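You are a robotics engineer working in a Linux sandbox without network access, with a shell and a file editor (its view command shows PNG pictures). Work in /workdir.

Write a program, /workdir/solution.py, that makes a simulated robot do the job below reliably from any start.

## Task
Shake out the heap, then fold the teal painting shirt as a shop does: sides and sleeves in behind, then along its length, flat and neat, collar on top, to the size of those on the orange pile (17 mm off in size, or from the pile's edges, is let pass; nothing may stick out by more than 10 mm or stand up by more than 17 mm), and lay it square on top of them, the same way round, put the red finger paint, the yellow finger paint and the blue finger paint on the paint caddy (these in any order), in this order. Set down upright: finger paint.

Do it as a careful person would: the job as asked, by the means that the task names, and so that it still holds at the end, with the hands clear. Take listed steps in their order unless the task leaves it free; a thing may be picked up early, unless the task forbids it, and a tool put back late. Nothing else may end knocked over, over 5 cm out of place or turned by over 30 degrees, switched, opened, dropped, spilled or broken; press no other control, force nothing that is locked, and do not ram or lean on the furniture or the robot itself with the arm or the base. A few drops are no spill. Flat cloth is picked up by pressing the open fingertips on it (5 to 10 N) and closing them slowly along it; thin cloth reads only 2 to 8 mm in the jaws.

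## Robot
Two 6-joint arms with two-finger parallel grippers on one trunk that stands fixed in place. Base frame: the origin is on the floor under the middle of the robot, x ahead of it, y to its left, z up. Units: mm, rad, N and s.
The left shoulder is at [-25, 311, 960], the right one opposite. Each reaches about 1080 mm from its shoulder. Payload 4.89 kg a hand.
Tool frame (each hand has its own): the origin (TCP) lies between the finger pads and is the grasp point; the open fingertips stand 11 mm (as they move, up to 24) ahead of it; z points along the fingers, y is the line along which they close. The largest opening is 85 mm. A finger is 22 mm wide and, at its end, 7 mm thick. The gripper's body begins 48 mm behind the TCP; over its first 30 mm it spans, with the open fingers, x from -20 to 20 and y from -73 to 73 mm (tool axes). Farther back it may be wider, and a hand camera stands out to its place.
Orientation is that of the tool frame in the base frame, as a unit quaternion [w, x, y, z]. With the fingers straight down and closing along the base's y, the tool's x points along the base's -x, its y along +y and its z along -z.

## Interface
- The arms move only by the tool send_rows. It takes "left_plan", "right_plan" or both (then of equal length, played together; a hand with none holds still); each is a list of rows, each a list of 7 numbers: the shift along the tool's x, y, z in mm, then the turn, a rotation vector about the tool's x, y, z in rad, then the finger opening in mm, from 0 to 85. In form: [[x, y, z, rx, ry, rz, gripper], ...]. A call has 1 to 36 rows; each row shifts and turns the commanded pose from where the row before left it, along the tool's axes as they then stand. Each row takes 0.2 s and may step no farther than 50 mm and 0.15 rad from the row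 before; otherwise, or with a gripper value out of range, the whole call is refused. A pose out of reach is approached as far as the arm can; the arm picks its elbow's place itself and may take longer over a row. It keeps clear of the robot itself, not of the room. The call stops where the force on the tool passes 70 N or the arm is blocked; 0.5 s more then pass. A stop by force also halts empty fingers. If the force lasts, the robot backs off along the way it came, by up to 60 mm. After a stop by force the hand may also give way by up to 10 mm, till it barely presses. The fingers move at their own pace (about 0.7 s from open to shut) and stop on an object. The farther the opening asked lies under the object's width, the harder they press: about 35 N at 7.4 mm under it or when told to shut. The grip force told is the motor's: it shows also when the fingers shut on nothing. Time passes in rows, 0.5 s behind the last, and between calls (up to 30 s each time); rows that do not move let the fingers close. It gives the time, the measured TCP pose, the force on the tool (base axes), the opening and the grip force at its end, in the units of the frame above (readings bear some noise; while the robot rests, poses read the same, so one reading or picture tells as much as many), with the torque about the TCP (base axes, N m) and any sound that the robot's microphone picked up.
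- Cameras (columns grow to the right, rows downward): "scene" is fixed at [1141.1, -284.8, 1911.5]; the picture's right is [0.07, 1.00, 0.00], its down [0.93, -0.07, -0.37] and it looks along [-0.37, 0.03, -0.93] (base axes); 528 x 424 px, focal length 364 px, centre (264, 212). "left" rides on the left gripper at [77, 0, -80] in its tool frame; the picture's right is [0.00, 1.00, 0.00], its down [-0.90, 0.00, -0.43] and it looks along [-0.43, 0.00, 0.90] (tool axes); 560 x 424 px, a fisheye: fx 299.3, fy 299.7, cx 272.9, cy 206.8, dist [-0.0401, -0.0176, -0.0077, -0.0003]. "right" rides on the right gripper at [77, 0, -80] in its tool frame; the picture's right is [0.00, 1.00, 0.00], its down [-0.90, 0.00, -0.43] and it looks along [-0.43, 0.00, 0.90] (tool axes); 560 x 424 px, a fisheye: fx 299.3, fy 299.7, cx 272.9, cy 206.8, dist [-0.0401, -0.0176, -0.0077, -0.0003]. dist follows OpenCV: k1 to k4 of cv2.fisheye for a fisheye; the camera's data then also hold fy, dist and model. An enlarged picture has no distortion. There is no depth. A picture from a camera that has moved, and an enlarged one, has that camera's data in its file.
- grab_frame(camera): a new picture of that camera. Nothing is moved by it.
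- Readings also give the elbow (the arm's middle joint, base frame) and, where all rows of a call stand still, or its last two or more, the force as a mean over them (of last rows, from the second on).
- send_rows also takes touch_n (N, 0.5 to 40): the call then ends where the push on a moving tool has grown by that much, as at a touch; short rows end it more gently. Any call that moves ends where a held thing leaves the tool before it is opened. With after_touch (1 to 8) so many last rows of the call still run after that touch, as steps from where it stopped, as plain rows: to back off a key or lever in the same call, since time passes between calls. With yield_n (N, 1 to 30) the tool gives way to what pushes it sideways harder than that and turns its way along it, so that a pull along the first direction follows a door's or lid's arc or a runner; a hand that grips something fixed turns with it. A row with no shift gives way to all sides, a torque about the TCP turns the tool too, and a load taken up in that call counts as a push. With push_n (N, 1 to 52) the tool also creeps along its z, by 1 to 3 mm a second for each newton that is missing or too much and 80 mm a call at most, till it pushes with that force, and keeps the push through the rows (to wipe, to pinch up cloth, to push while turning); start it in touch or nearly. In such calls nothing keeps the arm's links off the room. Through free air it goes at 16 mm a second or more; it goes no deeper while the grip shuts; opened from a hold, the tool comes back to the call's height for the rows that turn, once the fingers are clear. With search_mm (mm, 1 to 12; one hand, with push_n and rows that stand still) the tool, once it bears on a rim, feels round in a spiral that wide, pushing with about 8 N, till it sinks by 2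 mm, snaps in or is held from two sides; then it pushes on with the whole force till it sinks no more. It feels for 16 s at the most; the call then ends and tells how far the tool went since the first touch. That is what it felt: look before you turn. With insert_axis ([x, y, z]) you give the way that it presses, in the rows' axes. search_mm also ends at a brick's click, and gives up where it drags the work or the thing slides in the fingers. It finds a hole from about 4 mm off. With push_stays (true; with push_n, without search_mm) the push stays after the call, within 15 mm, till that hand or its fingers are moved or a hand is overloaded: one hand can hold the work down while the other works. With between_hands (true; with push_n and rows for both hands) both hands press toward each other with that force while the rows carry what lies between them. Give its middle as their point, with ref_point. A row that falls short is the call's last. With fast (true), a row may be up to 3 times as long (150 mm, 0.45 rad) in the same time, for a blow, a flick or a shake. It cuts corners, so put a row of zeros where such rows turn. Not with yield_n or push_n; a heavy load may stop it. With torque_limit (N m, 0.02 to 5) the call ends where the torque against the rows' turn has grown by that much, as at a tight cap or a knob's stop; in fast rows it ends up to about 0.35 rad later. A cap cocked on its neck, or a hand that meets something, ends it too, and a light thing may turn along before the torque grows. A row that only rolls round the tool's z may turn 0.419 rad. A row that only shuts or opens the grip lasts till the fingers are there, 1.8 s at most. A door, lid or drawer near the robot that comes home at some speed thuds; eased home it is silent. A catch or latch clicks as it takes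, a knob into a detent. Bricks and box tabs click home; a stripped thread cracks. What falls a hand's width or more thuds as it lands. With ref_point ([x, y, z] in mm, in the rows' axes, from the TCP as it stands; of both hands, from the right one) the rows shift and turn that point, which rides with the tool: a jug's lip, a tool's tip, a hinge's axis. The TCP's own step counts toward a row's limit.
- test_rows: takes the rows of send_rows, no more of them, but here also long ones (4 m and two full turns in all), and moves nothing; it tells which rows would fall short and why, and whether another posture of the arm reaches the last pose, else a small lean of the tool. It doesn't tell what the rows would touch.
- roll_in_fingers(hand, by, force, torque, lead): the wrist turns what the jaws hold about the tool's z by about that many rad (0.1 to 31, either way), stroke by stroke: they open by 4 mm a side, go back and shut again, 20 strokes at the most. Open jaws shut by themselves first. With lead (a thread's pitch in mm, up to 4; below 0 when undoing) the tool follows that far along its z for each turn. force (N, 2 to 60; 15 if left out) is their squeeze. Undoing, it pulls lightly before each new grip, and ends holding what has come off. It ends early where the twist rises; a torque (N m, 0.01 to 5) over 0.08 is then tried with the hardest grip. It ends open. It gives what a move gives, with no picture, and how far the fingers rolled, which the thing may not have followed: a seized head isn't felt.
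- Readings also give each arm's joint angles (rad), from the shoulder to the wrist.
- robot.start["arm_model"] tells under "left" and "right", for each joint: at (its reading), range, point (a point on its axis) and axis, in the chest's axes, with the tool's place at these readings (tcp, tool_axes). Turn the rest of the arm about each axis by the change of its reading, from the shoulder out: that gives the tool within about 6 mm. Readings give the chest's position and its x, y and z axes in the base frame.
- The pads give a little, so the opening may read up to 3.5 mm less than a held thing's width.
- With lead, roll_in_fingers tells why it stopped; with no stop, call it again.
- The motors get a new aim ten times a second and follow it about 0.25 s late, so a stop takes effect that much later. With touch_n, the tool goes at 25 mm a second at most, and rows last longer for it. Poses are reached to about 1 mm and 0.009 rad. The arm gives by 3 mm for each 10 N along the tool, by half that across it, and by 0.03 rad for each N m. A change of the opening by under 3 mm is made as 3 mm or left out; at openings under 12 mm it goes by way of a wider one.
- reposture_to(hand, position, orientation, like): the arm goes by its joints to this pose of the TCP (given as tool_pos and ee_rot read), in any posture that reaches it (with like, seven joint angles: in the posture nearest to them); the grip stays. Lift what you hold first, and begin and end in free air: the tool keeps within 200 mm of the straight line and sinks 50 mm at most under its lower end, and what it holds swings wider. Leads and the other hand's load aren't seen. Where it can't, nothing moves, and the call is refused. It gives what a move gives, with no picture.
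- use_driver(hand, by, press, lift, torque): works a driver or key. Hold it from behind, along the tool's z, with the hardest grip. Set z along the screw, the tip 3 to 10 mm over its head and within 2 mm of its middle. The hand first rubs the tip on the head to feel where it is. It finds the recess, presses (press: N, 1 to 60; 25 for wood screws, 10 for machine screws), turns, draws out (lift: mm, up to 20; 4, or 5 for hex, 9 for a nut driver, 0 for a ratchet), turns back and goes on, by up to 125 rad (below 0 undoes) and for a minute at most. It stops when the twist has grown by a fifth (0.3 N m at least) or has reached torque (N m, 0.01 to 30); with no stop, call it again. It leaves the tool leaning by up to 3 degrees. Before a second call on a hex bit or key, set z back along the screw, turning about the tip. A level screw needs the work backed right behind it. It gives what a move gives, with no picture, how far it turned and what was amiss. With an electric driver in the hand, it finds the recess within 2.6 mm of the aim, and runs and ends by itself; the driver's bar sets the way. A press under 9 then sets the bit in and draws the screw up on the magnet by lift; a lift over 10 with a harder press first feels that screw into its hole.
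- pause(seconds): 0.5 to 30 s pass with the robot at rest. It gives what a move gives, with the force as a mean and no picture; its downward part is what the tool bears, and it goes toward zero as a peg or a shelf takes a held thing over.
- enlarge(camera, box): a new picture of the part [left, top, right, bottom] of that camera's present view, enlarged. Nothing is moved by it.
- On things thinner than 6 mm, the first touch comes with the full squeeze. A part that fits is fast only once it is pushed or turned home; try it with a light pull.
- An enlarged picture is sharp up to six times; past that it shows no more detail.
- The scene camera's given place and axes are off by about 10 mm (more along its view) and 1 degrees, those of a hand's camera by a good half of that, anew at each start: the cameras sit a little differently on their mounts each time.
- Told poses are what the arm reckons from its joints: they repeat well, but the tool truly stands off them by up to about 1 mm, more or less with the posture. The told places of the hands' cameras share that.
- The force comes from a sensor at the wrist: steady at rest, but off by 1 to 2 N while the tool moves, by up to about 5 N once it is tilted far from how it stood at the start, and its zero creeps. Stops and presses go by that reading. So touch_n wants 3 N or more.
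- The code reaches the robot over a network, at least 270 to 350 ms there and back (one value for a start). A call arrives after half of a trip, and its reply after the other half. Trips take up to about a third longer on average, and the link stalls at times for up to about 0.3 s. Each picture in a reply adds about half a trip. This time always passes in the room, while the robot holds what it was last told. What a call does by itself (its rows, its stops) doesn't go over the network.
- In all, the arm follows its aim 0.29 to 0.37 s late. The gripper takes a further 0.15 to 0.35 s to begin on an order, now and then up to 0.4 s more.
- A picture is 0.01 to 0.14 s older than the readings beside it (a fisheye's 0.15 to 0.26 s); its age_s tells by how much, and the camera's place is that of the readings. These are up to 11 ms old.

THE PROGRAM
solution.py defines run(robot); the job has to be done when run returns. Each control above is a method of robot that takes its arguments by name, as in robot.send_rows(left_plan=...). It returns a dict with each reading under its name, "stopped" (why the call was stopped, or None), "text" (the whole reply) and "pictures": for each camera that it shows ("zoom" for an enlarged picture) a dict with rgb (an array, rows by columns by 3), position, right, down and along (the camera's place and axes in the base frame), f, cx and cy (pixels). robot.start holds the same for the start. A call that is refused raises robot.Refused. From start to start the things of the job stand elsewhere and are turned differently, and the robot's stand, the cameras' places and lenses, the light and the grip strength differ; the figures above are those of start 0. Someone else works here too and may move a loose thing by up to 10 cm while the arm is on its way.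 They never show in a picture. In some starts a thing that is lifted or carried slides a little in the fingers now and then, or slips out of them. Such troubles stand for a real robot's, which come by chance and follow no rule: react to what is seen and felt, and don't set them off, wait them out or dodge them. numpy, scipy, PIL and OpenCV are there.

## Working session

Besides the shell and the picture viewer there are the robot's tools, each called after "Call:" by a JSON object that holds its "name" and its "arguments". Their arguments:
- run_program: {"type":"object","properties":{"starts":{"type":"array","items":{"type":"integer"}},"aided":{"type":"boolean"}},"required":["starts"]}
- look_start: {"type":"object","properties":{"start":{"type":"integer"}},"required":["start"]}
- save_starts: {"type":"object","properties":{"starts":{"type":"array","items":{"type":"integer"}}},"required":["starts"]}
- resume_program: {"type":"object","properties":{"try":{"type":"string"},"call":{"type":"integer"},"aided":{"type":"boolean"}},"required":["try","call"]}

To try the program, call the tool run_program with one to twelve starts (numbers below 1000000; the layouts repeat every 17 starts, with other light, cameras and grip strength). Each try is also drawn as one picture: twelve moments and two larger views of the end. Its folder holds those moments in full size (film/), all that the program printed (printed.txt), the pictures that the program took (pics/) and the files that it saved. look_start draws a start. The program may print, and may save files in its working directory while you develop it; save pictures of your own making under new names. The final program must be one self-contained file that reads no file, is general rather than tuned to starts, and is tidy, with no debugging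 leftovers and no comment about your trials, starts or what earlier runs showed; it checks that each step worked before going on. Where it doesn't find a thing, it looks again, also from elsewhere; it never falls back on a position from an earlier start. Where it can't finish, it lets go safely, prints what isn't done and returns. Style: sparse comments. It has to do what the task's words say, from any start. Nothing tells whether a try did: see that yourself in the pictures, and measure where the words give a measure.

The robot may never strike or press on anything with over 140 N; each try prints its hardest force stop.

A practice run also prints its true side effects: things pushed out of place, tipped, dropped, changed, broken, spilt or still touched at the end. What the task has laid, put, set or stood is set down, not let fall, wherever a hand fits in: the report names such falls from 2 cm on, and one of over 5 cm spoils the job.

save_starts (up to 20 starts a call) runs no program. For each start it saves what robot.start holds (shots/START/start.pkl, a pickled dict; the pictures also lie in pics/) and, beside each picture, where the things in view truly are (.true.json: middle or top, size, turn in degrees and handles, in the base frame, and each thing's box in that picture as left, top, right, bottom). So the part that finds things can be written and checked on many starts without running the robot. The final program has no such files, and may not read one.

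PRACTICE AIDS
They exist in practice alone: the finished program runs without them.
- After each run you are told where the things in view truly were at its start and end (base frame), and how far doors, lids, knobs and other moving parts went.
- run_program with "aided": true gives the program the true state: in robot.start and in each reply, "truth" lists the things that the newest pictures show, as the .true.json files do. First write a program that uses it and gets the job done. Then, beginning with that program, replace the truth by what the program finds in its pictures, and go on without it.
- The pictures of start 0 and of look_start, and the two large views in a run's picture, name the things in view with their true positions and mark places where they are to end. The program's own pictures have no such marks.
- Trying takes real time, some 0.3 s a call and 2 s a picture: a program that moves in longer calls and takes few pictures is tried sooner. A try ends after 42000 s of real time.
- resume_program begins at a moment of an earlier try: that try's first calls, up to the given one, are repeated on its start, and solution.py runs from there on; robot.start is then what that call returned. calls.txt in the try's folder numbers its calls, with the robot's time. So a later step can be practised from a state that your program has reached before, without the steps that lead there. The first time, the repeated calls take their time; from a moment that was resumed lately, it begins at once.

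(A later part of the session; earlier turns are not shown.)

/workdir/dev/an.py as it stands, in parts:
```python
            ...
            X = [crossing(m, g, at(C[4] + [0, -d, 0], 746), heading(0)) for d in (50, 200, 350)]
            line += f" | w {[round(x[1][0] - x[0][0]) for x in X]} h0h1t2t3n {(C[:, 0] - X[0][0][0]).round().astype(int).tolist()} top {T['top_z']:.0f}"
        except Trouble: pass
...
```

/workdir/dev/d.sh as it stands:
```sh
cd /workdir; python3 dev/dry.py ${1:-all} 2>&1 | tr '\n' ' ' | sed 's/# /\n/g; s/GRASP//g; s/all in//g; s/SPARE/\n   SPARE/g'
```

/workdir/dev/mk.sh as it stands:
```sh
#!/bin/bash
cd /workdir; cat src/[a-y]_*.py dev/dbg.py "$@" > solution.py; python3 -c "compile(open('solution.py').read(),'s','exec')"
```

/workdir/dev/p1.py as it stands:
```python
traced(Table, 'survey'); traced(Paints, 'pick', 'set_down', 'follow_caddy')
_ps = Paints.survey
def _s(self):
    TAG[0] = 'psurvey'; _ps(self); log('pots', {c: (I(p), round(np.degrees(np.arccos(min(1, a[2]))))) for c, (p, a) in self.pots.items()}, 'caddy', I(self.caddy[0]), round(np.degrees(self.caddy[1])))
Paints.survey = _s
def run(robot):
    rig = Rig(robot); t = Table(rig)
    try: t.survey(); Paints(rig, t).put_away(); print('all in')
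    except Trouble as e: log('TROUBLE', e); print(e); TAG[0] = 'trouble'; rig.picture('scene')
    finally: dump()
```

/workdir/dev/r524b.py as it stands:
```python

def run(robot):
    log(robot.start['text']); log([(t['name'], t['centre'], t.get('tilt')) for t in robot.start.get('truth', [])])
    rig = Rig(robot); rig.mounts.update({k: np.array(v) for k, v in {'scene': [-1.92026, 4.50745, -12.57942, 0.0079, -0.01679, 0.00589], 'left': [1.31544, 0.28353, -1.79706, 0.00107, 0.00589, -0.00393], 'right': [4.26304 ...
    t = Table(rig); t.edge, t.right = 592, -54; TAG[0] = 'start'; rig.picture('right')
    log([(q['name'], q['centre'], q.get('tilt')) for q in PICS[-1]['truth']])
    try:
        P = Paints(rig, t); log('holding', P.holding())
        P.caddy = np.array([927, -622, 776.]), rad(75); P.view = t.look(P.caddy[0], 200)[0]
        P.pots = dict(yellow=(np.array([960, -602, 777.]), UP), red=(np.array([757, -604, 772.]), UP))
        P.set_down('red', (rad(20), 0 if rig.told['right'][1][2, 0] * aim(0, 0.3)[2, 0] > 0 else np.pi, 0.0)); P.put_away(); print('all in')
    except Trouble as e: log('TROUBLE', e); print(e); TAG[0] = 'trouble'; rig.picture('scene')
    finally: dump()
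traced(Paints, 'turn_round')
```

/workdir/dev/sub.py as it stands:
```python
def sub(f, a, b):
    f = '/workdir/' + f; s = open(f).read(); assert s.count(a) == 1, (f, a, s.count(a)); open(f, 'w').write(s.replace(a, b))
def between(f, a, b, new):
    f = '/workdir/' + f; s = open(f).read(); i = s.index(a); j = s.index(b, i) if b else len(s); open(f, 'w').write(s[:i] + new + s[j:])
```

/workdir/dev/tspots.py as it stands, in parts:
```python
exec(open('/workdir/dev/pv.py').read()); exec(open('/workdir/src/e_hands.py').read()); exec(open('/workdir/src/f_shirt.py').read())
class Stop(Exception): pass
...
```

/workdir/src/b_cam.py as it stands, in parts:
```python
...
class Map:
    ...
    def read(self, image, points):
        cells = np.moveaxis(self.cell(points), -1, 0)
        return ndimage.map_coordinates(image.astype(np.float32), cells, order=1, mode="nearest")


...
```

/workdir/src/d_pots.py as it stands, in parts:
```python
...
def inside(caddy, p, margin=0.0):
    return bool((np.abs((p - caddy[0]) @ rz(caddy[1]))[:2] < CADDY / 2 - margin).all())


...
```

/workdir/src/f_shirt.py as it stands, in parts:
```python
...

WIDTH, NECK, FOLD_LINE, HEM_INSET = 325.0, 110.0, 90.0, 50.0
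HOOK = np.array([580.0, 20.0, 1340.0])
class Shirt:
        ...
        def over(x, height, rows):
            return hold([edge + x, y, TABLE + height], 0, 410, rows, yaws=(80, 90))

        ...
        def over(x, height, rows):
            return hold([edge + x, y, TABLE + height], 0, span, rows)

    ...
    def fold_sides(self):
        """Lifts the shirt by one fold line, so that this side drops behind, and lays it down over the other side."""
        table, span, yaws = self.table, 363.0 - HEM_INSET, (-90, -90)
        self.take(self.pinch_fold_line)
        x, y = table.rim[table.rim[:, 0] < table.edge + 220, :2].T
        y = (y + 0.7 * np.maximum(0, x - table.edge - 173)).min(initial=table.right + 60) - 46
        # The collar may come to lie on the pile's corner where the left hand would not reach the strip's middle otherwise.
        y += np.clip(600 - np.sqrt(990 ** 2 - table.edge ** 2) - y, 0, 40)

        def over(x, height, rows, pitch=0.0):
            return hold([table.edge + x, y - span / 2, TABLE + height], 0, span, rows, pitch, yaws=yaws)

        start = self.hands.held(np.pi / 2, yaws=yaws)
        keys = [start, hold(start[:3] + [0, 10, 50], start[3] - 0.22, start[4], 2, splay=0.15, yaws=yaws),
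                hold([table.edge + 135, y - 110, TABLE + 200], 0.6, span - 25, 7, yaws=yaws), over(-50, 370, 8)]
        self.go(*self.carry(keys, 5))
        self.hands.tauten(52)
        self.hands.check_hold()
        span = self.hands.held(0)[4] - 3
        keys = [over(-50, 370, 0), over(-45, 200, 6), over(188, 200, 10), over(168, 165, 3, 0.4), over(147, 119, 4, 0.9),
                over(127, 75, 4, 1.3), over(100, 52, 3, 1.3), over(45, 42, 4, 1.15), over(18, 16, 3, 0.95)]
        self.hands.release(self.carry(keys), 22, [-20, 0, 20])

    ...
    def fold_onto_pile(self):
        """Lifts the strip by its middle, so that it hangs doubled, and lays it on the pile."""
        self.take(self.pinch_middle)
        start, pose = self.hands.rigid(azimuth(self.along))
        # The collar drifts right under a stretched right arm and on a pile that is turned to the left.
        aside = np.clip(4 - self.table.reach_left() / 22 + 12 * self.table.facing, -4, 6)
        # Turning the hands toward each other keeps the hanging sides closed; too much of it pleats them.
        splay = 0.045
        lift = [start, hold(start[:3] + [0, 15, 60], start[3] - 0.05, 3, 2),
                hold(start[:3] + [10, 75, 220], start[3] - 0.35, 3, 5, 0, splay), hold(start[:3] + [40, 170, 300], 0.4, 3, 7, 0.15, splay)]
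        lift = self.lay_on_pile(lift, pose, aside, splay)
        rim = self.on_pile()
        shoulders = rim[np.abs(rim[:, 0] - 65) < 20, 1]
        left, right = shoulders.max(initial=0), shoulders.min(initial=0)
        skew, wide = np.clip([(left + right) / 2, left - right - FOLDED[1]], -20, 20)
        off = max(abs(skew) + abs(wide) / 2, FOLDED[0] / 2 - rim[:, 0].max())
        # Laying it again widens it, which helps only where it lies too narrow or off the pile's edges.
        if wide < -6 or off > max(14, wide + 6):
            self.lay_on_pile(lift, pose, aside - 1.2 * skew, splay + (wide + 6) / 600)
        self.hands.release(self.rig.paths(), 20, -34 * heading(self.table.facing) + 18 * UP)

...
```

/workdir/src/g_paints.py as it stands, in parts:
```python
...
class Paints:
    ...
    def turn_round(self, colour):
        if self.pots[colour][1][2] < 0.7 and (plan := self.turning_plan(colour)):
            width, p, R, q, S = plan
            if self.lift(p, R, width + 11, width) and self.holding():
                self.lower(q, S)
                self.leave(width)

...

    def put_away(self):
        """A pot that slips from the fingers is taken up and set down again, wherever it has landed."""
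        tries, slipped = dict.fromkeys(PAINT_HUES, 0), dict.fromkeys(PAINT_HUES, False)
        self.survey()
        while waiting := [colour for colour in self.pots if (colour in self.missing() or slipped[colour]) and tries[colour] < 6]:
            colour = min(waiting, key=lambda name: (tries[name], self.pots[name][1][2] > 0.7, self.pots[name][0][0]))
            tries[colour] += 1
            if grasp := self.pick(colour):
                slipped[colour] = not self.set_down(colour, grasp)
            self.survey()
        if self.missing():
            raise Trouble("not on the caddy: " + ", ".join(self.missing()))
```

View /workdir/pics/a.png

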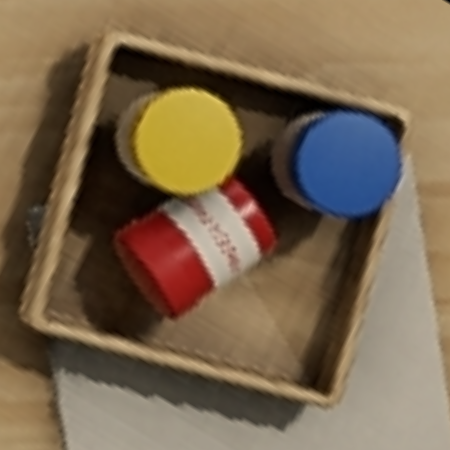

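```bash
cd /workdir && python3 - <<'P'
exec(open('/workdir/dev/sub.py').read())
sub('src/g_paints.py', "            colour = min(waiting, key=lambda name: (tries[name], self.pots[name][1][2] > 0.7, self.pots[name][0][0]))\n", "            colour = min(waiting, key=lambda name: (tries[name] // 3, *self.rank(*self.pots[name])))\n")
sub('src/g_paints.py', "    def put_away(self):", '''    def rank(self, centre, axis):
        """Lying pots need the most room, so they come first, above all one that lies in the caddy."""
        return axis[2] > 0.7, not inside(self.caddy, centre), centre[0]

    def put_away(self):''')
P
dev/mk.sh dev/p1.py dev/r524b.py
```

```text
(no output)
```

Call:
{"name": "resume_program", "arguments": {"try": "043_start524", "call": 100, "aided": true}}

```text
start 524: the program ran to its end; ended at 412 s after 51 calls; force stops 0; side effects: none; picture: runs/051_start524/film.png
truly, at the start (base frame, mm): teal painting shirt middle [787.0, 341.0, 772.0], its own corners (two of the hem, then the upper outer ends) [[703.0, 322.0, 742.0], [779.0, 344.0, 741.0], [839.0, 243.0, 741.0], [728.0, 412.0, 741.0]], the middle of its top edge [878.0, 316.0, 742.0], 21% lying open; finger paint middle [757.0, -604.0, 772.0], turned 29.0 degrees; paint caddy middle [925.0, -622.0, 761.0], turned -106.0 degrees; finger paint middle [756.0, -699.0, 772.0], turned -81.0 degrees; finger paint middle [683.0, -666.0, 772.0], turned -81.0 degrees; paint board middle [794.0, -650.0, 743.0], turned -81.0 degrees
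truly, at the end (base frame, mm): teal painting shirt middle [880.0, 72.0, 799.0], its own corners (two of the hem, then the upper outer ends) [[935.0, 107.0, 804.0], [954.0, 36.0, 798.0], [931.0, 113.0, 812.0], [928.0, 14.0, 805.0]], the middle of its top edge [974.0, 37.0, 783.0], 26% lying open; finger paint middle [947.0, -658.0, 777.0], turned -26.0 degrees; paint caddy middle [927.0, -622.0, 761.0], turned -105.0 degrees; finger paint middle [960.0, -602.0, 777.0], turned -63.0 degrees; finger paint middle [898.0, -646.0, 777.0], turned -1.0 degrees; paint board middle [794.0, -650.0, 743.0], turned -81.0 degrees; folded painting shirt middle [885.0, 71.0, 771.0], turned -105.0 degrees
all in
```

```bash
cd /workdir
python3 - <<'P'
exec(open('/workdir/dev/sub.py').read())
f='src/f_shirt.py'
sub(f, "325.0, 110.0, 90.0, 50.0", "325.0, 110.0, 89.0, 50.0")
sub(f, "over(188, 200, 10), over(168, 165, 3, 0.4), over(147, 119, 4, 0.9),\n                over(127, 75, 4, 1.3), over(100, 52, 3, 1.3)", "over(179, 198, 10), over(159, 163, 3, 0.4), over(141, 118, 4, 0.9),\n                over(123, 74, 4, 1.3), over(98, 52, 3, 1.3)")
sub(f, "splay = 0.045", "splay = 0.05")
sub(f, "if wide < -6 or off > max(14, wide + 6):", "if wide < -9 or off > max(16, wide + 6):")
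P
dev/mk.sh dev/e15.py dev/e16.py dev/e20.py; time dev/d.sh | cut -c1-200
```

```text
0 t 257   tilts [25, 30]   ahead 104 pitch 0.5  far 144   ahead 104 pitch 0.5  blue [ 30. 180.]  red [ 20. 180.]  yellow [20.  0.] 
1 t 259   tilts [25, 30]   ahead 56 pitch 1.1  far -24   ahead 48 pitch 1.1  blue [30.  0.]  yellow [40.  0.]  red [ 10. 180.] 
2 t 258   tilts [25, 30]   ahead 96 pitch 1.1  far 29   ahead 88 pitch 1.1  blue [20.  0.]  yellow [ 20. 180.]  red [0. 0.] 
3 t 260     
   SPARE gap fold_sides -12 3 / 21 [705, -344, 808] [925, -381, 809]  tilts [40, 20]   ahead 96 pitch 1.1    
   SPARE table fold_onto_pile left 76 16 / 18  far 109   ahead 100 pitch 1.1    
   SPARE table fold_onto_pile left 75 16 / 18    
   SPARE table fold_onto_pile left 75 0 / 34  blue [20.  0.]  red [ 20. 180.]  yellow [10.  0.] 
4 t 259   tilts [25, 30]   ahead 84 pitch 1.1  far 22   ahead 76 pitch 1.1  blue [ 10. 180.]  red [10.  0.]  yellow [0. 0.] 
5 t 268   tilts [45, 20]   ahead 104 pitch 0.5  far 238   ahead 104 pitch 0.3  blue [30.  0.]  yellow [ 30. 180.]  red [40.  0.] 
6 t 258   tilts [40, 20]   ahead 104 pitch 0.5    
   SPARE table fold_onto_pile left 70 17 / 19  far 155    
   SPARE table fold_onto_pile left 74 0 / 27   ahead 104 pitch 0.5    
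   SPARE table fold_onto_pile left 69 17 / 19    
   SPARE table fold_onto_pile left 69 0 / 32  blue [ 40. 180.]  red [40.  0.]  yellow [ 20. 180.] 
7 t 261   tilts [25, 30]   ahead 48 pitch 1.1  far 10   ahead 44 pitch 1.1  blue [20.  0.]  red [ 20. 180.]  yellow [10.  0.] 
8 t 258   tilts [25, 30]   ahead 104 pitch 0.5  far 96   ahead 104 pitch 0.5  blue [ 20. 180.]  yellow [10.  0.]  red [0. 0.] 
9 t 256   tilts [25, 30]   ahead 104 pitch 0.7  far 80   ahead 104 pitch 0.9  blue [ 10. 180.]  yellow [10.  0.]  red [ 10. 180.] 
10 t 252   tilts [25, 30]   ahead 104 pitch 0.7  far 23   ahead 104 pitch 0.9  blue [ 20. 180.]  yellow [ 10. 180.]  red [10.  0.] 
11 t 261   tilts [30, 25]   ahead 104 pitch 0.5  far 158   ahead 104 pitch 0.5  blue [ 30. 180.]  red [ 40. 180.]  yellow [30.  0.] 
12 t 259   tilts [30, 25]   ahead 104 pitch 0.3  far 167   ahead 104 pitch 0.3  blue [20.  0.]  red [ 10. 180.]  yellow [10.  0.] 
13 t 260   tilts [25, 30]   ahead 60 pitch 1.1  far -12   ahead 52 pitch 1.1  blue [30.  0.]  red [ 20. 180.]  yellow [20.  0.] 
14 t 258   tilts [25, 30]   ahead 104 pitch 0.5  far 62   ahead 104 pitch 0.5  blue [ 20. 180.]  yellow [10.  0.]  red [0. 0.] 
15 t 256   tilts [25, 30]   ahead 104 pitch 1.1  far 14   ahead 96 pitch 1.1  blue [10.  0.]  red [ 10. 180.]  yellow [10.  0.] 
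16 t 255   tilts [30, 25]   ahead 40 pitch 1.1  far -75   ahead 20 pitch 1.1  blue [ 20. 180.]  yellow [20.  0.]  red [ 10. 180.] 
real	2m13.968s
user	2m13.646s
sys	0m0.588s
```

Call:
{"name": "run_program", "arguments": {"starts": [522,530,532,523,357,361,363,526,358,364,367,368], "aided": true}}

```text
start 522: the program ran to its end; ended at 347 s after 139 calls; force stops 0; side effects: none; picture: runs/052_start522/film.png
truly, at the start (base frame, mm): teal painting shirt middle [799.0, 245.0, 772.0], its own corners (two of the hem, then the upper outer ends) [[714.0, 229.0, 742.0], [791.0, 249.0, 741.0], [847.0, 146.0, 741.0], [742.0, 318.0, 741.0]], the middle of its top edge [889.0, 217.0, 742.0], 21% lying open; finger paint middle [727.0, -703.0, 772.0], turned -71.0 degrees; paint caddy middle [907.0, -658.0, 761.0], turned -124.0 degrees; finger paint middle [742.0, -774.0, 772.0], turned 54.0 degrees; finger paint middle [672.0, -764.0, 772.0], turned -71.0 degrees
truly, at the end (base frame, mm): teal painting shirt middle [863.0, -44.0, 797.0], its own corners (two of the hem, then the upper outer ends) [[922.0, 14.0, 808.0], [945.0, -69.0, 787.0], [934.0, -15.0, 794.0], [912.0, -83.0, 814.0]], the middle of its top edge [968.0, -25.0, 783.0], 28% lying open; finger paint middle [921.0, -697.0, 777.0], turned -82.0 degrees; paint caddy middle [908.0, -658.0, 761.0], turned -124.0 degrees; finger paint middle [905.0, -620.0, 777.0], turned 64.0 degrees; finger paint middle [948.0, -648.0, 774.0], turned -66.0 degrees; paint board middle [778.0, -729.0, 743.0], turned -71.0 degrees; folded painting shirt middle [866.0, -46.0, 771.0], turned -85.0 degrees; folded painting shirt middle [880.0, -50.0, 750.0], turned -88.0 degrees
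The folded shirt measures 230 x 201 mm and lies within 7 mm of the pile's edges.

start 530: the program ran to its end; ended at 322 s after 125 calls; force stops 0; side effects: none; picture: runs/052_start530/film.png
truly, at the start (base frame, mm): teal painting shirt middle [861.0, 192.0, 772.0], its own corners (two of the hem, then the upper outer ends) [[777.0, 173.0, 742.0], [853.0, 195.0, 741.0], [914.0, 95.0, 741.0], [801.0, 263.0, 741.0]], the middle of its top edge [952.0, 168.0, 742.0], 20% lying open; finger paint middle [779.0, -731.0, 772.0], turned -67.0 degrees; paint caddy middle [933.0, -715.0, 761.0], turned 94.0 degrees; finger paint middle [807.0, -811.0, 772.0], turned -67.0 degrees; finger paint middle [726.0, -816.0, 772.0], turned 31.0 degrees
truly, at the end (base frame, mm): teal painting shirt middle [896.0, -90.0, 798.0], its own corners (two of the hem, then the upper outer ends) [[945.0, -61.0, 801.0], [955.0, -173.0, 798.0], [958.0, -54.0, 802.0], [945.0, -136.0, 806.0]], the middle of its top edge [1004.0, -97.0, 783.0], 27% lying open; finger paint middle [959.0, -684.0, 777.0], turned -59.0 degrees; paint caddy middle [933.0, -715.0, 761.0], turned 94.0 degrees; finger paint middle [908.0, -747.0, 777.0], turned -132.0 degrees; finger paint middle [963.0, -744.0, 777.0], turned 40.0 degrees; paint board middle [833.0, -754.0, 743.0], turned -67.0 degrees; folded painting shirt middle [901.0, -96.0, 771.0], turned -98.0 degrees; folded painting shirt middle [910.0, -111.0, 750.0], turned -100.0 degrees
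The folded shirt measures 232 x 195 mm and lies within 10 mm of the pile's edges.

start 532: the program ran to its end; ended at 350 s after 134 calls; force stops 0; side effects: none; picture: runs/052_start532/film.png
truly, at the start (base frame, mm): teal painting shirt middle [789.0, 138.0, 772.0], its own corners (two of the hem, then the upper outer ends) [[702.0, 131.0, 742.0], [781.0, 143.0, 741.0], [828.0, 35.0, 741.0], [738.0, 217.0, 741.0]], the middle of its top edge [876.0, 103.0, 742.0], 21% lying open; finger paint middle [776.0, -796.0, 772.0], turned -80.0 degrees; paint caddy middle [929.0, -868.0, 761.0], turned -69.0 degrees; finger paint middle [773.0, -866.0, 772.0], turned -163.0 degrees; finger paint middle [595.0, -793.0, 759.0], turned 88.0 degrees; folded painting shirt middle [837.0, -130.0, 771.0], turned -61.0 degrees; folded painting shirt middle [849.0, -136.0, 750.0], turned -64.0 degrees
truly, at the end (base frame, mm): teal painting shirt middle [832.0, -126.0, 796.0], its own corners (two of the hem, then the upper outer ends) [[896.0, -64.0, 801.0], [906.0, -111.0, 795.0], [877.0, -71.0, 800.0], [898.0, -71.0, 802.0]], the middle of its top edge [918.0, -60.0, 792.0], 28% lying open; finger paint middle [947.0, -834.0, 777.0], turned -79.0 degrees; paint caddy middle [929.0, -870.0, 761.0], turned -69.0 degrees; finger paint middle [918.0, -906.0, 777.0], turned 149.0 degrees; finger paint middle [972.0, -888.0, 777.0], turned -58.0 degrees; paint board middle [796.0, -838.0, 743.0], turned -97.0 degrees; folded painting shirt middle [836.0, -131.0, 771.0], turned -62.0 degrees; folded painting shirt middle [848.0, -136.0, 750.0], turned -64.0 degrees
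The folded shirt measures 235 x 196 mm and lies within 12 mm of the pile's edges.

start 523: the program ran to its end; ended at 335 s after 135 calls; force stops 0; side effects: none; picture: runs/052_start523/film.png
truly, at the start (base frame, mm): teal painting shirt middle [854.0, 490.0, 772.0], its own corners (two of the hem, then the upper outer ends) [[768.0, 479.0, 742.0], [846.0, 494.0, 741.0], [897.0, 388.0, 741.0], [801.0, 566.0, 741.0]], the middle of its top edge [942.0, 457.0, 742.0], 20% lying open; finger paint middle [808.0, -417.0, 772.0], turned -67.0 degrees; paint caddy middle [1007.0, -501.0, 759.0], turned 119.0 degrees; finger paint middle [836.0, -497.0, 772.0], turned -67.0 degrees; finger paint middle [758.0, -482.0, 772.0], turned -67.0 degrees; paint board middle [861.0, -441.0, 743.0], turned -67.0 degrees
truly, at the end (base frame, mm): teal painting shirt middle [880.0, 233.0, 797.0], its own corners (two of the hem, then the upper outer ends) [[947.0, 296.0, 804.0], [963.0, 202.0, 805.0], [948.0, 273.0, 801.0], [928.0, 184.0, 805.0]], the middle of its top edge [973.0, 237.0, 783.0], 26% lying open; finger paint middle [1021.0, -461.0, 777.0], turned -74.0 degrees; paint caddy middle [1007.0, -501.0, 759.0], turned 119.0 degrees; finger paint middle [1000.0, -538.0, 773.0], turned -68.0 degrees; finger paint middle [1050.0, -511.0, 773.0], turned -69.0 degrees; paint board middle [861.0, -440.0, 743.0], turned -67.0 degrees; folded painting shirt middle [883.0, 233.0, 771.0], turned -85.0 degrees; folded painting shirt middle [897.0, 229.0, 750.0], turned -87.0 degrees
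The folded shirt measures 223 x 199 mm and lies within 9 mm of the pile's edges.

start 357: the program ran to its end; ended at 326 s after 132 calls; force stops 0; side effects: none; picture: runs/052_start357/film.png
truly, at the start (base frame, mm): teal painting shirt middle [737.0, 237.0, 772.0], its own corners (two of the hem, then the upper outer ends) [[652.0, 223.0, 742.0], [729.0, 241.0, 741.0], [783.0, 137.0, 741.0], [681.0, 311.0, 741.0]], the middle of its top edge [826.0, 207.0, 742.0], 21% lying open; finger paint middle [767.0, -667.0, 772.0], turned -73.0 degrees; paint caddy middle [957.0, -681.0, 761.0], turned 20.0 degrees; finger paint middle [787.0, -749.0, 772.0], turned -73.0 degrees; finger paint middle [666.0, -760.0, 769.0], turned -111.0 degrees
truly, at the end (base frame, mm): teal painting shirt middle [888.0, -36.0, 796.0], its own corners (two of the hem, then the upper outer ends) [[955.0, -1.0, 807.0], [967.0, -51.0, 791.0], [951.0, -2.0, 800.0], [957.0, -60.0, 805.0]], the middle of its top edge [994.0, -37.0, 786.0], 27% lying open; finger paint middle [943.0, -716.0, 777.0], turned -79.0 degrees; paint caddy middle [957.0, -681.0, 761.0], turned 20.0 degrees; finger paint middle [977.0, -647.0, 777.0], turned -53.0 degrees; finger paint middle [999.0, -695.0, 777.0], turned -93.0 degrees; paint board middle [817.0, -695.0, 743.0], turned -73.0 degrees; folded painting shirt middle [891.0, -37.0, 771.0], turned -90.0 degrees
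The folded shirt measures 229 x 199 mm and lies within 8 mm of the pile's edges.

start 361: the program ran to its end; ended at 352 s after 136 calls; force stops 0; side effects: none; picture: runs/052_start361/film.png
truly, at the start (base frame, mm): teal painting shirt middle [735.0, 435.0, 772.0], its own corners (two of the hem, then the upper outer ends) [[650.0, 420.0, 742.0], [727.0, 438.0, 741.0], [783.0, 335.0, 741.0], [678.0, 509.0, 741.0]], the middle of its top edge [824.0, 406.0, 742.0], 21% lying open; finger paint middle [741.0, -501.0, 772.0], turned -84.0 degrees; paint caddy middle [944.0, -533.0, 760.0], turned 70.0 degrees; finger paint middle [744.0, -585.0, 772.0], turned -84.0 degrees; finger paint middle [673.0, -548.0, 772.0], turned -84.0 degrees; paint board middle [785.0, -539.0, 743.0], turned -84.0 degrees
truly, at the end (base frame, mm): teal painting shirt middle [920.0, 177.0, 799.0], its own corners (two of the hem, then the upper outer ends) [[995.0, 221.0, 787.0], [997.0, 171.0, 789.0], [957.0, 235.0, 808.0], [975.0, 145.0, 811.0]], the middle of its top edge [1011.0, 186.0, 783.0], 25% lying open; finger paint middle [984.0, -516.0, 774.0], turned 94.0 degrees; paint caddy middle [944.0, -533.0, 760.0], turned 70.0 degrees; finger paint middle [930.0, -497.0, 777.0], turned -69.0 degrees; finger paint middle [963.0, -568.0, 775.0], turned -72.0 degrees; paint board middle [785.0, -539.0, 743.0], turned -84.0 degrees
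The folded shirt measures 221 x 187 mm and lies within 6 mm of the pile's edges.

start 363: the program ran to its end; ended at 341 s after 133 calls; force stops 0; side effects: none; picture: runs/052_start363/film.png
truly, at the start (base frame, mm): teal painting shirt middle [748.0, 143.0, 772.0], its own corners (two of the hem, then the upper outer ends) [[663.0, 130.0, 742.0], [740.0, 147.0, 741.0], [793.0, 42.0, 741.0], [694.0, 218.0, 741.0]], the middle of its top edge [837.0, 112.0, 742.0], 20% lying open; finger paint middle [736.0, -816.0, 772.0], turned -80.0 degrees; paint caddy middle [917.0, -851.0, 761.0], turned 50.0 degrees; finger paint middle [746.0, -899.0, 772.0], turned -80.0 degrees; finger paint middle [643.0, -857.0, 772.0], turned -31.0 degrees
truly, at the end (base frame, mm): teal painting shirt middle [888.0, -113.0, 796.0], its own corners (two of the hem, then the upper outer ends) [[942.0, -72.0, 804.0], [975.0, -106.0, 789.0], [934.0, -66.0, 797.0], [947.0, -146.0, 799.0]], the middle of its top edge [991.0, -86.0, 783.0], 26% lying open; finger paint middle [918.0, -893.0, 777.0], turned -82.0 degrees; paint caddy middle [917.0, -851.0, 761.0], turned 50.0 degrees; finger paint middle [915.0, -813.0, 777.0], turned -66.0 degrees; finger paint middle [956.0, -847.0, 777.0], turned -14.0 degrees; paint board middle [783.0, -850.0, 743.0], turned -80.0 degrees; folded painting shirt middle [895.0, -112.0, 771.0], turned -79.0 degrees
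The folded shirt measures 233 x 189 mm and lies within 4 mm of the pile's edges.

start 526: the program ran to its end; ended at 326 s after 126 calls; force stops 0; side effects: none; picture: runs/052_start526/film.png
truly, at the start (base frame, mm): teal painting shirt middle [788.0, 496.0, 772.0], its own corners (two of the hem, then the upper outer ends) [[703.0, 483.0, 742.0], [780.0, 500.0, 741.0], [833.0, 395.0, 741.0], [733.0, 571.0, 741.0]], the middle of its top edge [877.0, 465.0, 742.0], 20% lying open; finger paint middle [869.0, -434.0, 772.0], turned -81.0 degrees; paint caddy middle [958.0, -512.0, 761.0], turned -107.0 degrees; finger paint middle [826.0, -516.0, 772.0], turned -107.0 degrees; finger paint middle [751.0, -435.0, 772.0], turned -127.0 degrees
truly, at the end (base frame, mm): teal painting shirt middle [948.0, 221.0, 796.0], its own corners (two of the hem, then the upper outer ends) [[1028.0, 253.0, 796.0], [983.0, 125.0, 803.0], [1020.0, 209.0, 790.0], [1014.0, 180.0, 804.0]], the middle of its top edge [1052.0, 201.0, 783.0], 29% lying open; finger paint middle [942.0, -475.0, 777.0], turned -84.0 degrees; paint caddy middle [958.0, -512.0, 761.0], turned -107.0 degrees; finger paint middle [993.0, -494.0, 777.0], turned -100.0 degrees; finger paint middle [976.0, -545.0, 777.0], turned -122.0 degrees; paint board middle [881.0, -489.0, 743.0], turned -107.0 degrees; folded painting shirt middle [946.0, 217.0, 771.0], turned -106.0 degrees
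The folded shirt measures 227 x 209 mm and lies within 16 mm of the pile's edges.
That is not as neat as was asked.

start 358: the program ran to its end; ended at 340 s after 135 calls; force stops 0; side effects: none; picture: runs/052_start358/film.png
truly, at the start (base frame, mm): teal painting shirt middle [866.0, 495.0, 772.0], its own corners (two of the hem, then the upper outer ends) [[781.0, 479.0, 742.0], [858.0, 499.0, 741.0], [914.0, 396.0, 741.0], [809.0, 568.0, 741.0]], the middle of its top edge [956.0, 467.0, 742.0], 20% lying open; finger paint middle [833.0, -443.0, 772.0], turned -97.0 degrees; paint caddy middle [1002.0, -512.0, 761.0], turned -17.0 degrees; finger paint middle [825.0, -535.0, 772.0], turned -80.0 degrees; finger paint middle [757.0, -474.0, 772.0], turned -97.0 degrees; folded painting shirt middle [926.0, 199.0, 771.0], turned -89.0 degrees; folded painting shirt middle [937.0, 191.0, 750.0], turned -92.0 degrees
truly, at the end (base frame, mm): teal painting shirt middle [921.0, 202.0, 795.0], its own corners (two of the hem, then the upper outer ends) [[985.0, 247.0, 802.0], [995.0, 192.0, 793.0], [987.0, 243.0, 793.0], [972.0, 142.0, 802.0]], the middle of its top edge [1032.0, 198.0, 783.0], 28% lying open; finger paint middle [1024.0, -549.0, 777.0], turned -101.0 degrees; paint caddy middle [1002.0, -512.0, 761.0], turned -17.0 degrees; finger paint middle [985.0, -481.0, 777.0], turned -78.0 degrees; finger paint middle [1040.0, -494.0, 777.0], turned -98.0 degrees; paint board middle [868.0, -489.0, 743.0], turned -97.0 degrees; folded painting shirt middle [926.0, 199.0, 771.0], turned -89.0 degrees; folded painting shirt middle [937.0, 191.0, 750.0], turned -92.0 degrees
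The folded shirt measures 231 x 197 mm and lies within 7 mm of the pile's edges.

start 364: the program ran to its end; ended at 331 s after 126 calls; force stops 0; side effects: none; picture: runs/052_start364/film.png
truly, at the start (base frame, mm): teal painting shirt middle [791.0, 491.0, 772.0], its own corners (two of the hem, then the upper outer ends) [[707.0, 469.0, 742.0], [783.0, 494.0, 741.0], [847.0, 396.0, 741.0], [728.0, 560.0, 741.0]], the middle of its top edge [883.0, 470.0, 742.0], 20% lying open; finger paint middle [820.0, -420.0, 772.0], turned 118.0 degrees; paint caddy middle [992.0, -460.0, 761.0], turned -66.0 degrees; finger paint middle [828.0, -525.0, 772.0], turned 102.0 degrees; finger paint middle [718.0, -490.0, 772.0], turned 100.0 degrees; paint board middle [861.0, -464.0, 743.0], turned -75.0 degrees
truly, at the end (base frame, mm): teal painting shirt middle [896.0, 199.0, 798.0], its own corners (two of the hem, then the upper outer ends) [[956.0, 259.0, 800.0], [987.0, 203.0, 792.0], [932.0, 259.0, 803.0], [965.0, 170.0, 810.0]], the middle of its top edge [997.0, 207.0, 788.0], 25% lying open; finger paint middle [1006.0, -424.0, 777.0], turned 130.0 degrees; paint caddy middle [992.0, -460.0, 761.0], turned -66.0 degrees; finger paint middle [979.0, -498.0, 777.0], turned 103.0 degrees; finger paint middle [1023.0, -473.0, 777.0], turned 113.0 degrees; paint board middle [861.0, -464.0, 743.0], turned -75.0 degrees; folded painting shirt middle [901.0, 204.0, 771.0], turned -76.0 degrees; folded painting shirt middle [915.0, 205.0, 750.0], turned -78.0 degrees
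The folded shirt measures 224 x 184 mm and lies within 10 mm of the pile's edges.

start 367: the program ran to its end; ended at 314 s after 126 calls; force stops 0; side effects: none; picture: runs/052_start367/film.png
truly, at the start (base frame, mm): teal painting shirt middle [850.0, 389.0, 772.0], its own corners (two of the hem, then the upper outer ends) [[765.0, 371.0, 742.0], [841.0, 392.0, 741.0], [901.0, 291.0, 741.0], [790.0, 461.0, 741.0]], the middle of its top edge [940.0, 363.0, 742.0], 21% lying open; finger paint middle [819.0, -537.0, 772.0], turned -110.0 degrees; paint caddy middle [911.0, -600.0, 761.0], turned -121.0 degrees; finger paint middle [786.0, -614.0, 772.0], turned -110.0 degrees; finger paint middle [699.0, -552.0, 772.0], turned 154.0 degrees
truly, at the end (base frame, mm): teal painting shirt middle [890.0, 130.0, 798.0], its own corners (two of the hem, then the upper outer ends) [[967.0, 158.0, 807.0], [957.0, 83.0, 798.0], [950.0, 169.0, 803.0], [923.0, 85.0, 807.0]], the middle of its top edge [996.0, 104.0, 783.0], 25% lying open; finger paint middle [905.0, -562.0, 777.0], turned -111.0 degrees; paint caddy middle [911.0, -600.0, 761.0], turned -121.0 degrees; finger paint middle [921.0, -639.0, 777.0], turned -124.0 degrees; finger paint middle [952.0, -588.0, 777.0], turned 160.0 degrees; paint board middle [843.0, -590.0, 743.0], turned -110.0 degrees; folded painting shirt middle [895.0, 125.0, 771.0], turned -101.0 degrees; folded painting shirt middle [904.0, 111.0, 750.0], turned -103.0 degrees
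The folded shirt measures 226 x 187 mm and lies within 4 mm of the pile's edges.

start 368: the program ran to its end; ended at 302 s after 124 calls; force stops 0; side effects: none; picture: runs/052_start368/film.png
truly, at the start (base frame, mm): teal painting shirt middle [817.0, 239.0, 772.0], its own corners (two of the hem, then the upper outer ends) [[734.0, 215.0, 742.0], [808.0, 242.0, 741.0], [875.0, 145.0, 741.0], [752.0, 306.0, 741.0]], the middle of its top edge [909.0, 220.0, 742.0], 20% lying open; finger paint middle [752.0, -688.0, 772.0], turned -82.0 degrees; paint caddy middle [954.0, -719.0, 761.0], turned -12.0 degrees; finger paint middle [780.0, -766.0, 772.0], turned 47.0 degrees; finger paint middle [606.0, -757.0, 760.0], turned -91.0 degrees
truly, at the end (base frame, mm): teal painting shirt middle [821.0, -39.0, 798.0], its own corners (two of the hem, then the upper outer ends) [[916.0, 13.0, 804.0], [892.0, -85.0, 789.0], [877.0, -33.0, 807.0], [865.0, -96.0, 813.0]], the middle of its top edge [917.0, -57.0, 783.0], 26% lying open; finger paint middle [991.0, -695.0, 774.0], turned -70.0 degrees; paint caddy middle [954.0, -719.0, 761.0], turned -12.0 degrees; finger paint middle [924.0, -739.0, 779.0], turned 109.0 degrees; finger paint middle [984.0, -752.0, 775.0], turned -12.0 degrees; paint board middle [798.0, -724.0, 743.0], turned -82.0 degrees; folded painting shirt middle [827.0, -48.0, 771.0], turned -105.0 degrees; folded painting shirt middle [838.0, -59.0, 750.0], turned -108.0 degrees
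The folded shirt measures 223 x 199 mm and lies within 13 mm of the pile's edges.
```

```bash
cd /workdir && rm -rf old/src_052 && cp -r src old/src_052 && python3 dev/an.py 52 - 0.8 | sed 's/h0h1t2t3n//'; for r in runs/052_*; do echo "$(basename $r | cut -c10-) L$(( ${r##*start} % 17 )) $(grep -h "LAID\|LAY \|ahead" $r/log.txt | tr -s ' ' | tr '\n' ';' | cut -c1-200)"; done
```

```text
357  | w [158,161,167]  [64,97,22,101,68] top 769 | x -114..116 230x199 80/-80 86/-88 103/-95 tips 58 n 0 top 819 med 807
358  | w [164,161,168]  [45,108,24,137,88] top 777 | x -115..116 231x199 82/-76 93/-84 89/-94 tips 101 n -3 top 817 med 808
361  | w [163,158,164]  [63,91,13,130,88] top 769 | x -111..111 222x188 72/-78 79/-89 87/-95 tips 92 n -9 top 826 med 815
363  | w [155,162,167]  [44,103,8,112,73] top 768 | x -117..118 235x189 75/-83 85/-88 95/-93 tips 81 n 7 top 818 med 808
364  | w [162,159,161]  [52,101,11,127,94] top 767 | x -115..111 226x184 71/-78 77/-93 79/-100 tips 94 n -20 top 821 med 812
367  | w [163,159,158]  [61,88,12,113,81] top 782 | x -111..116 227x187 86/-75 93/-79 94/-83 tips 88 n -1 top 823 med 812
368  | w [161,162,169]  [51,125,25,117,71] top 776 | x -115..110 225x198 87/-76 101/-81 110/-87 tips 64 n 15 top 821 med 812
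522  | w [163,163,168]  [51,100,25,110,73] top 778 | x -110..121 231x201 86/-78 92/-88 102/-97 tips 66 n 12 top 821 med 809
523  | w [160,157,151]  [50,82,13,123,80] top 766 | x -112..112 224x198 77/-72 87/-89 91/-100 tips 87 n -4 top 819 med 809
526  | w [165,165,162]  [55,97,20,131,80] top 771 | x -108..119 227x210 86/-76 95/-86 111/-97 tips 30 n 14 top 819 med 808
530  | w [163,168,169]  [57,104,13,132,76] top 773 | x -113..121 234x194 83/-84 94/-80 105/-86 tips 83 n 13 top 828 med 811
532  | w [162,161,168]  [48,111,18,124,69] top 769 | x -114..121 235x196 83/-83 101/-82 109/-87 tips 10 n 24 top 818 med 808
357 L0  LAY -2 0.05; ahead 104 pitch 0.5; LAID 102 -96 far 114 top 818.0; LAID 103 -96 far 115 top 819.0;
358 L1  LAY 5 0.05; ahead 60 pitch 1.1; LAID 92 -95 far 115 top 817.0; LAID 91 -96 far 116 top 817.0;
361 L4  LAY 6 0.05; ahead 60 pitch 1.1; LAID 88 -98 far 108 top 826.0; LAID 89 -98 far 108 top 826.0;
363 L6  LAY -1 0.05; ahead 104 pitch 0.5; LAID 92 -87 far 115 top 824.0; LAY -4 0.043; ahead 104 pitch 0.5; LAID 95 -95 far 114 top 818.0;
364 L7  LAY 6 0.05; ahead 60 pitch 1.1; LAID 82 -99 far 108 top 822.0; LAID 83 -100 far 109 top 821.0;
367 L10  LAY 1 0.05; ahead 104 pitch 0.7; LAID 96 -85 far 114 top 824.0; LAID 96 -89 far 115 top 823.0;
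368 L11  LAY -4 0.05; ahead 104 pitch 0.5; LAID 109 -91 far 108 top 821.0; LAID 108 -91 far 109 top 821.0;
522 L12  LAY -2 0.05; ahead 104 pitch 0.5; LAID 101 -98 far 117 top 821.0; LAID 101 -99 far 118 top 821.0;
523 L13  LAY 5 0.05; ahead 76 pitch 1.1; LAID 95 -103 far 109 top 820.0; LAID 95 -104 far 110 top 819.0;
526 L16  LAY 4 0.05; ahead 20 pitch 1.1; LAID 119 -81 far 66 top 836.0; LAY -18 0.078; ahead 52 pitch 1.1; LAID 110 -99 far 116 top 819.0;
530 L3  LAY -4 0.05; ahead 104 pitch 1.3; LAID 104 -89 far 119 top 827.0; LAID 104 -91 far 119 top 828.0;
532 L5  LAY 0 0.05; ahead 104 pitch 0.5; LAID 108 -89 far 118 top 819.0; LAID 106 -90 far 120 top 818.0;
```

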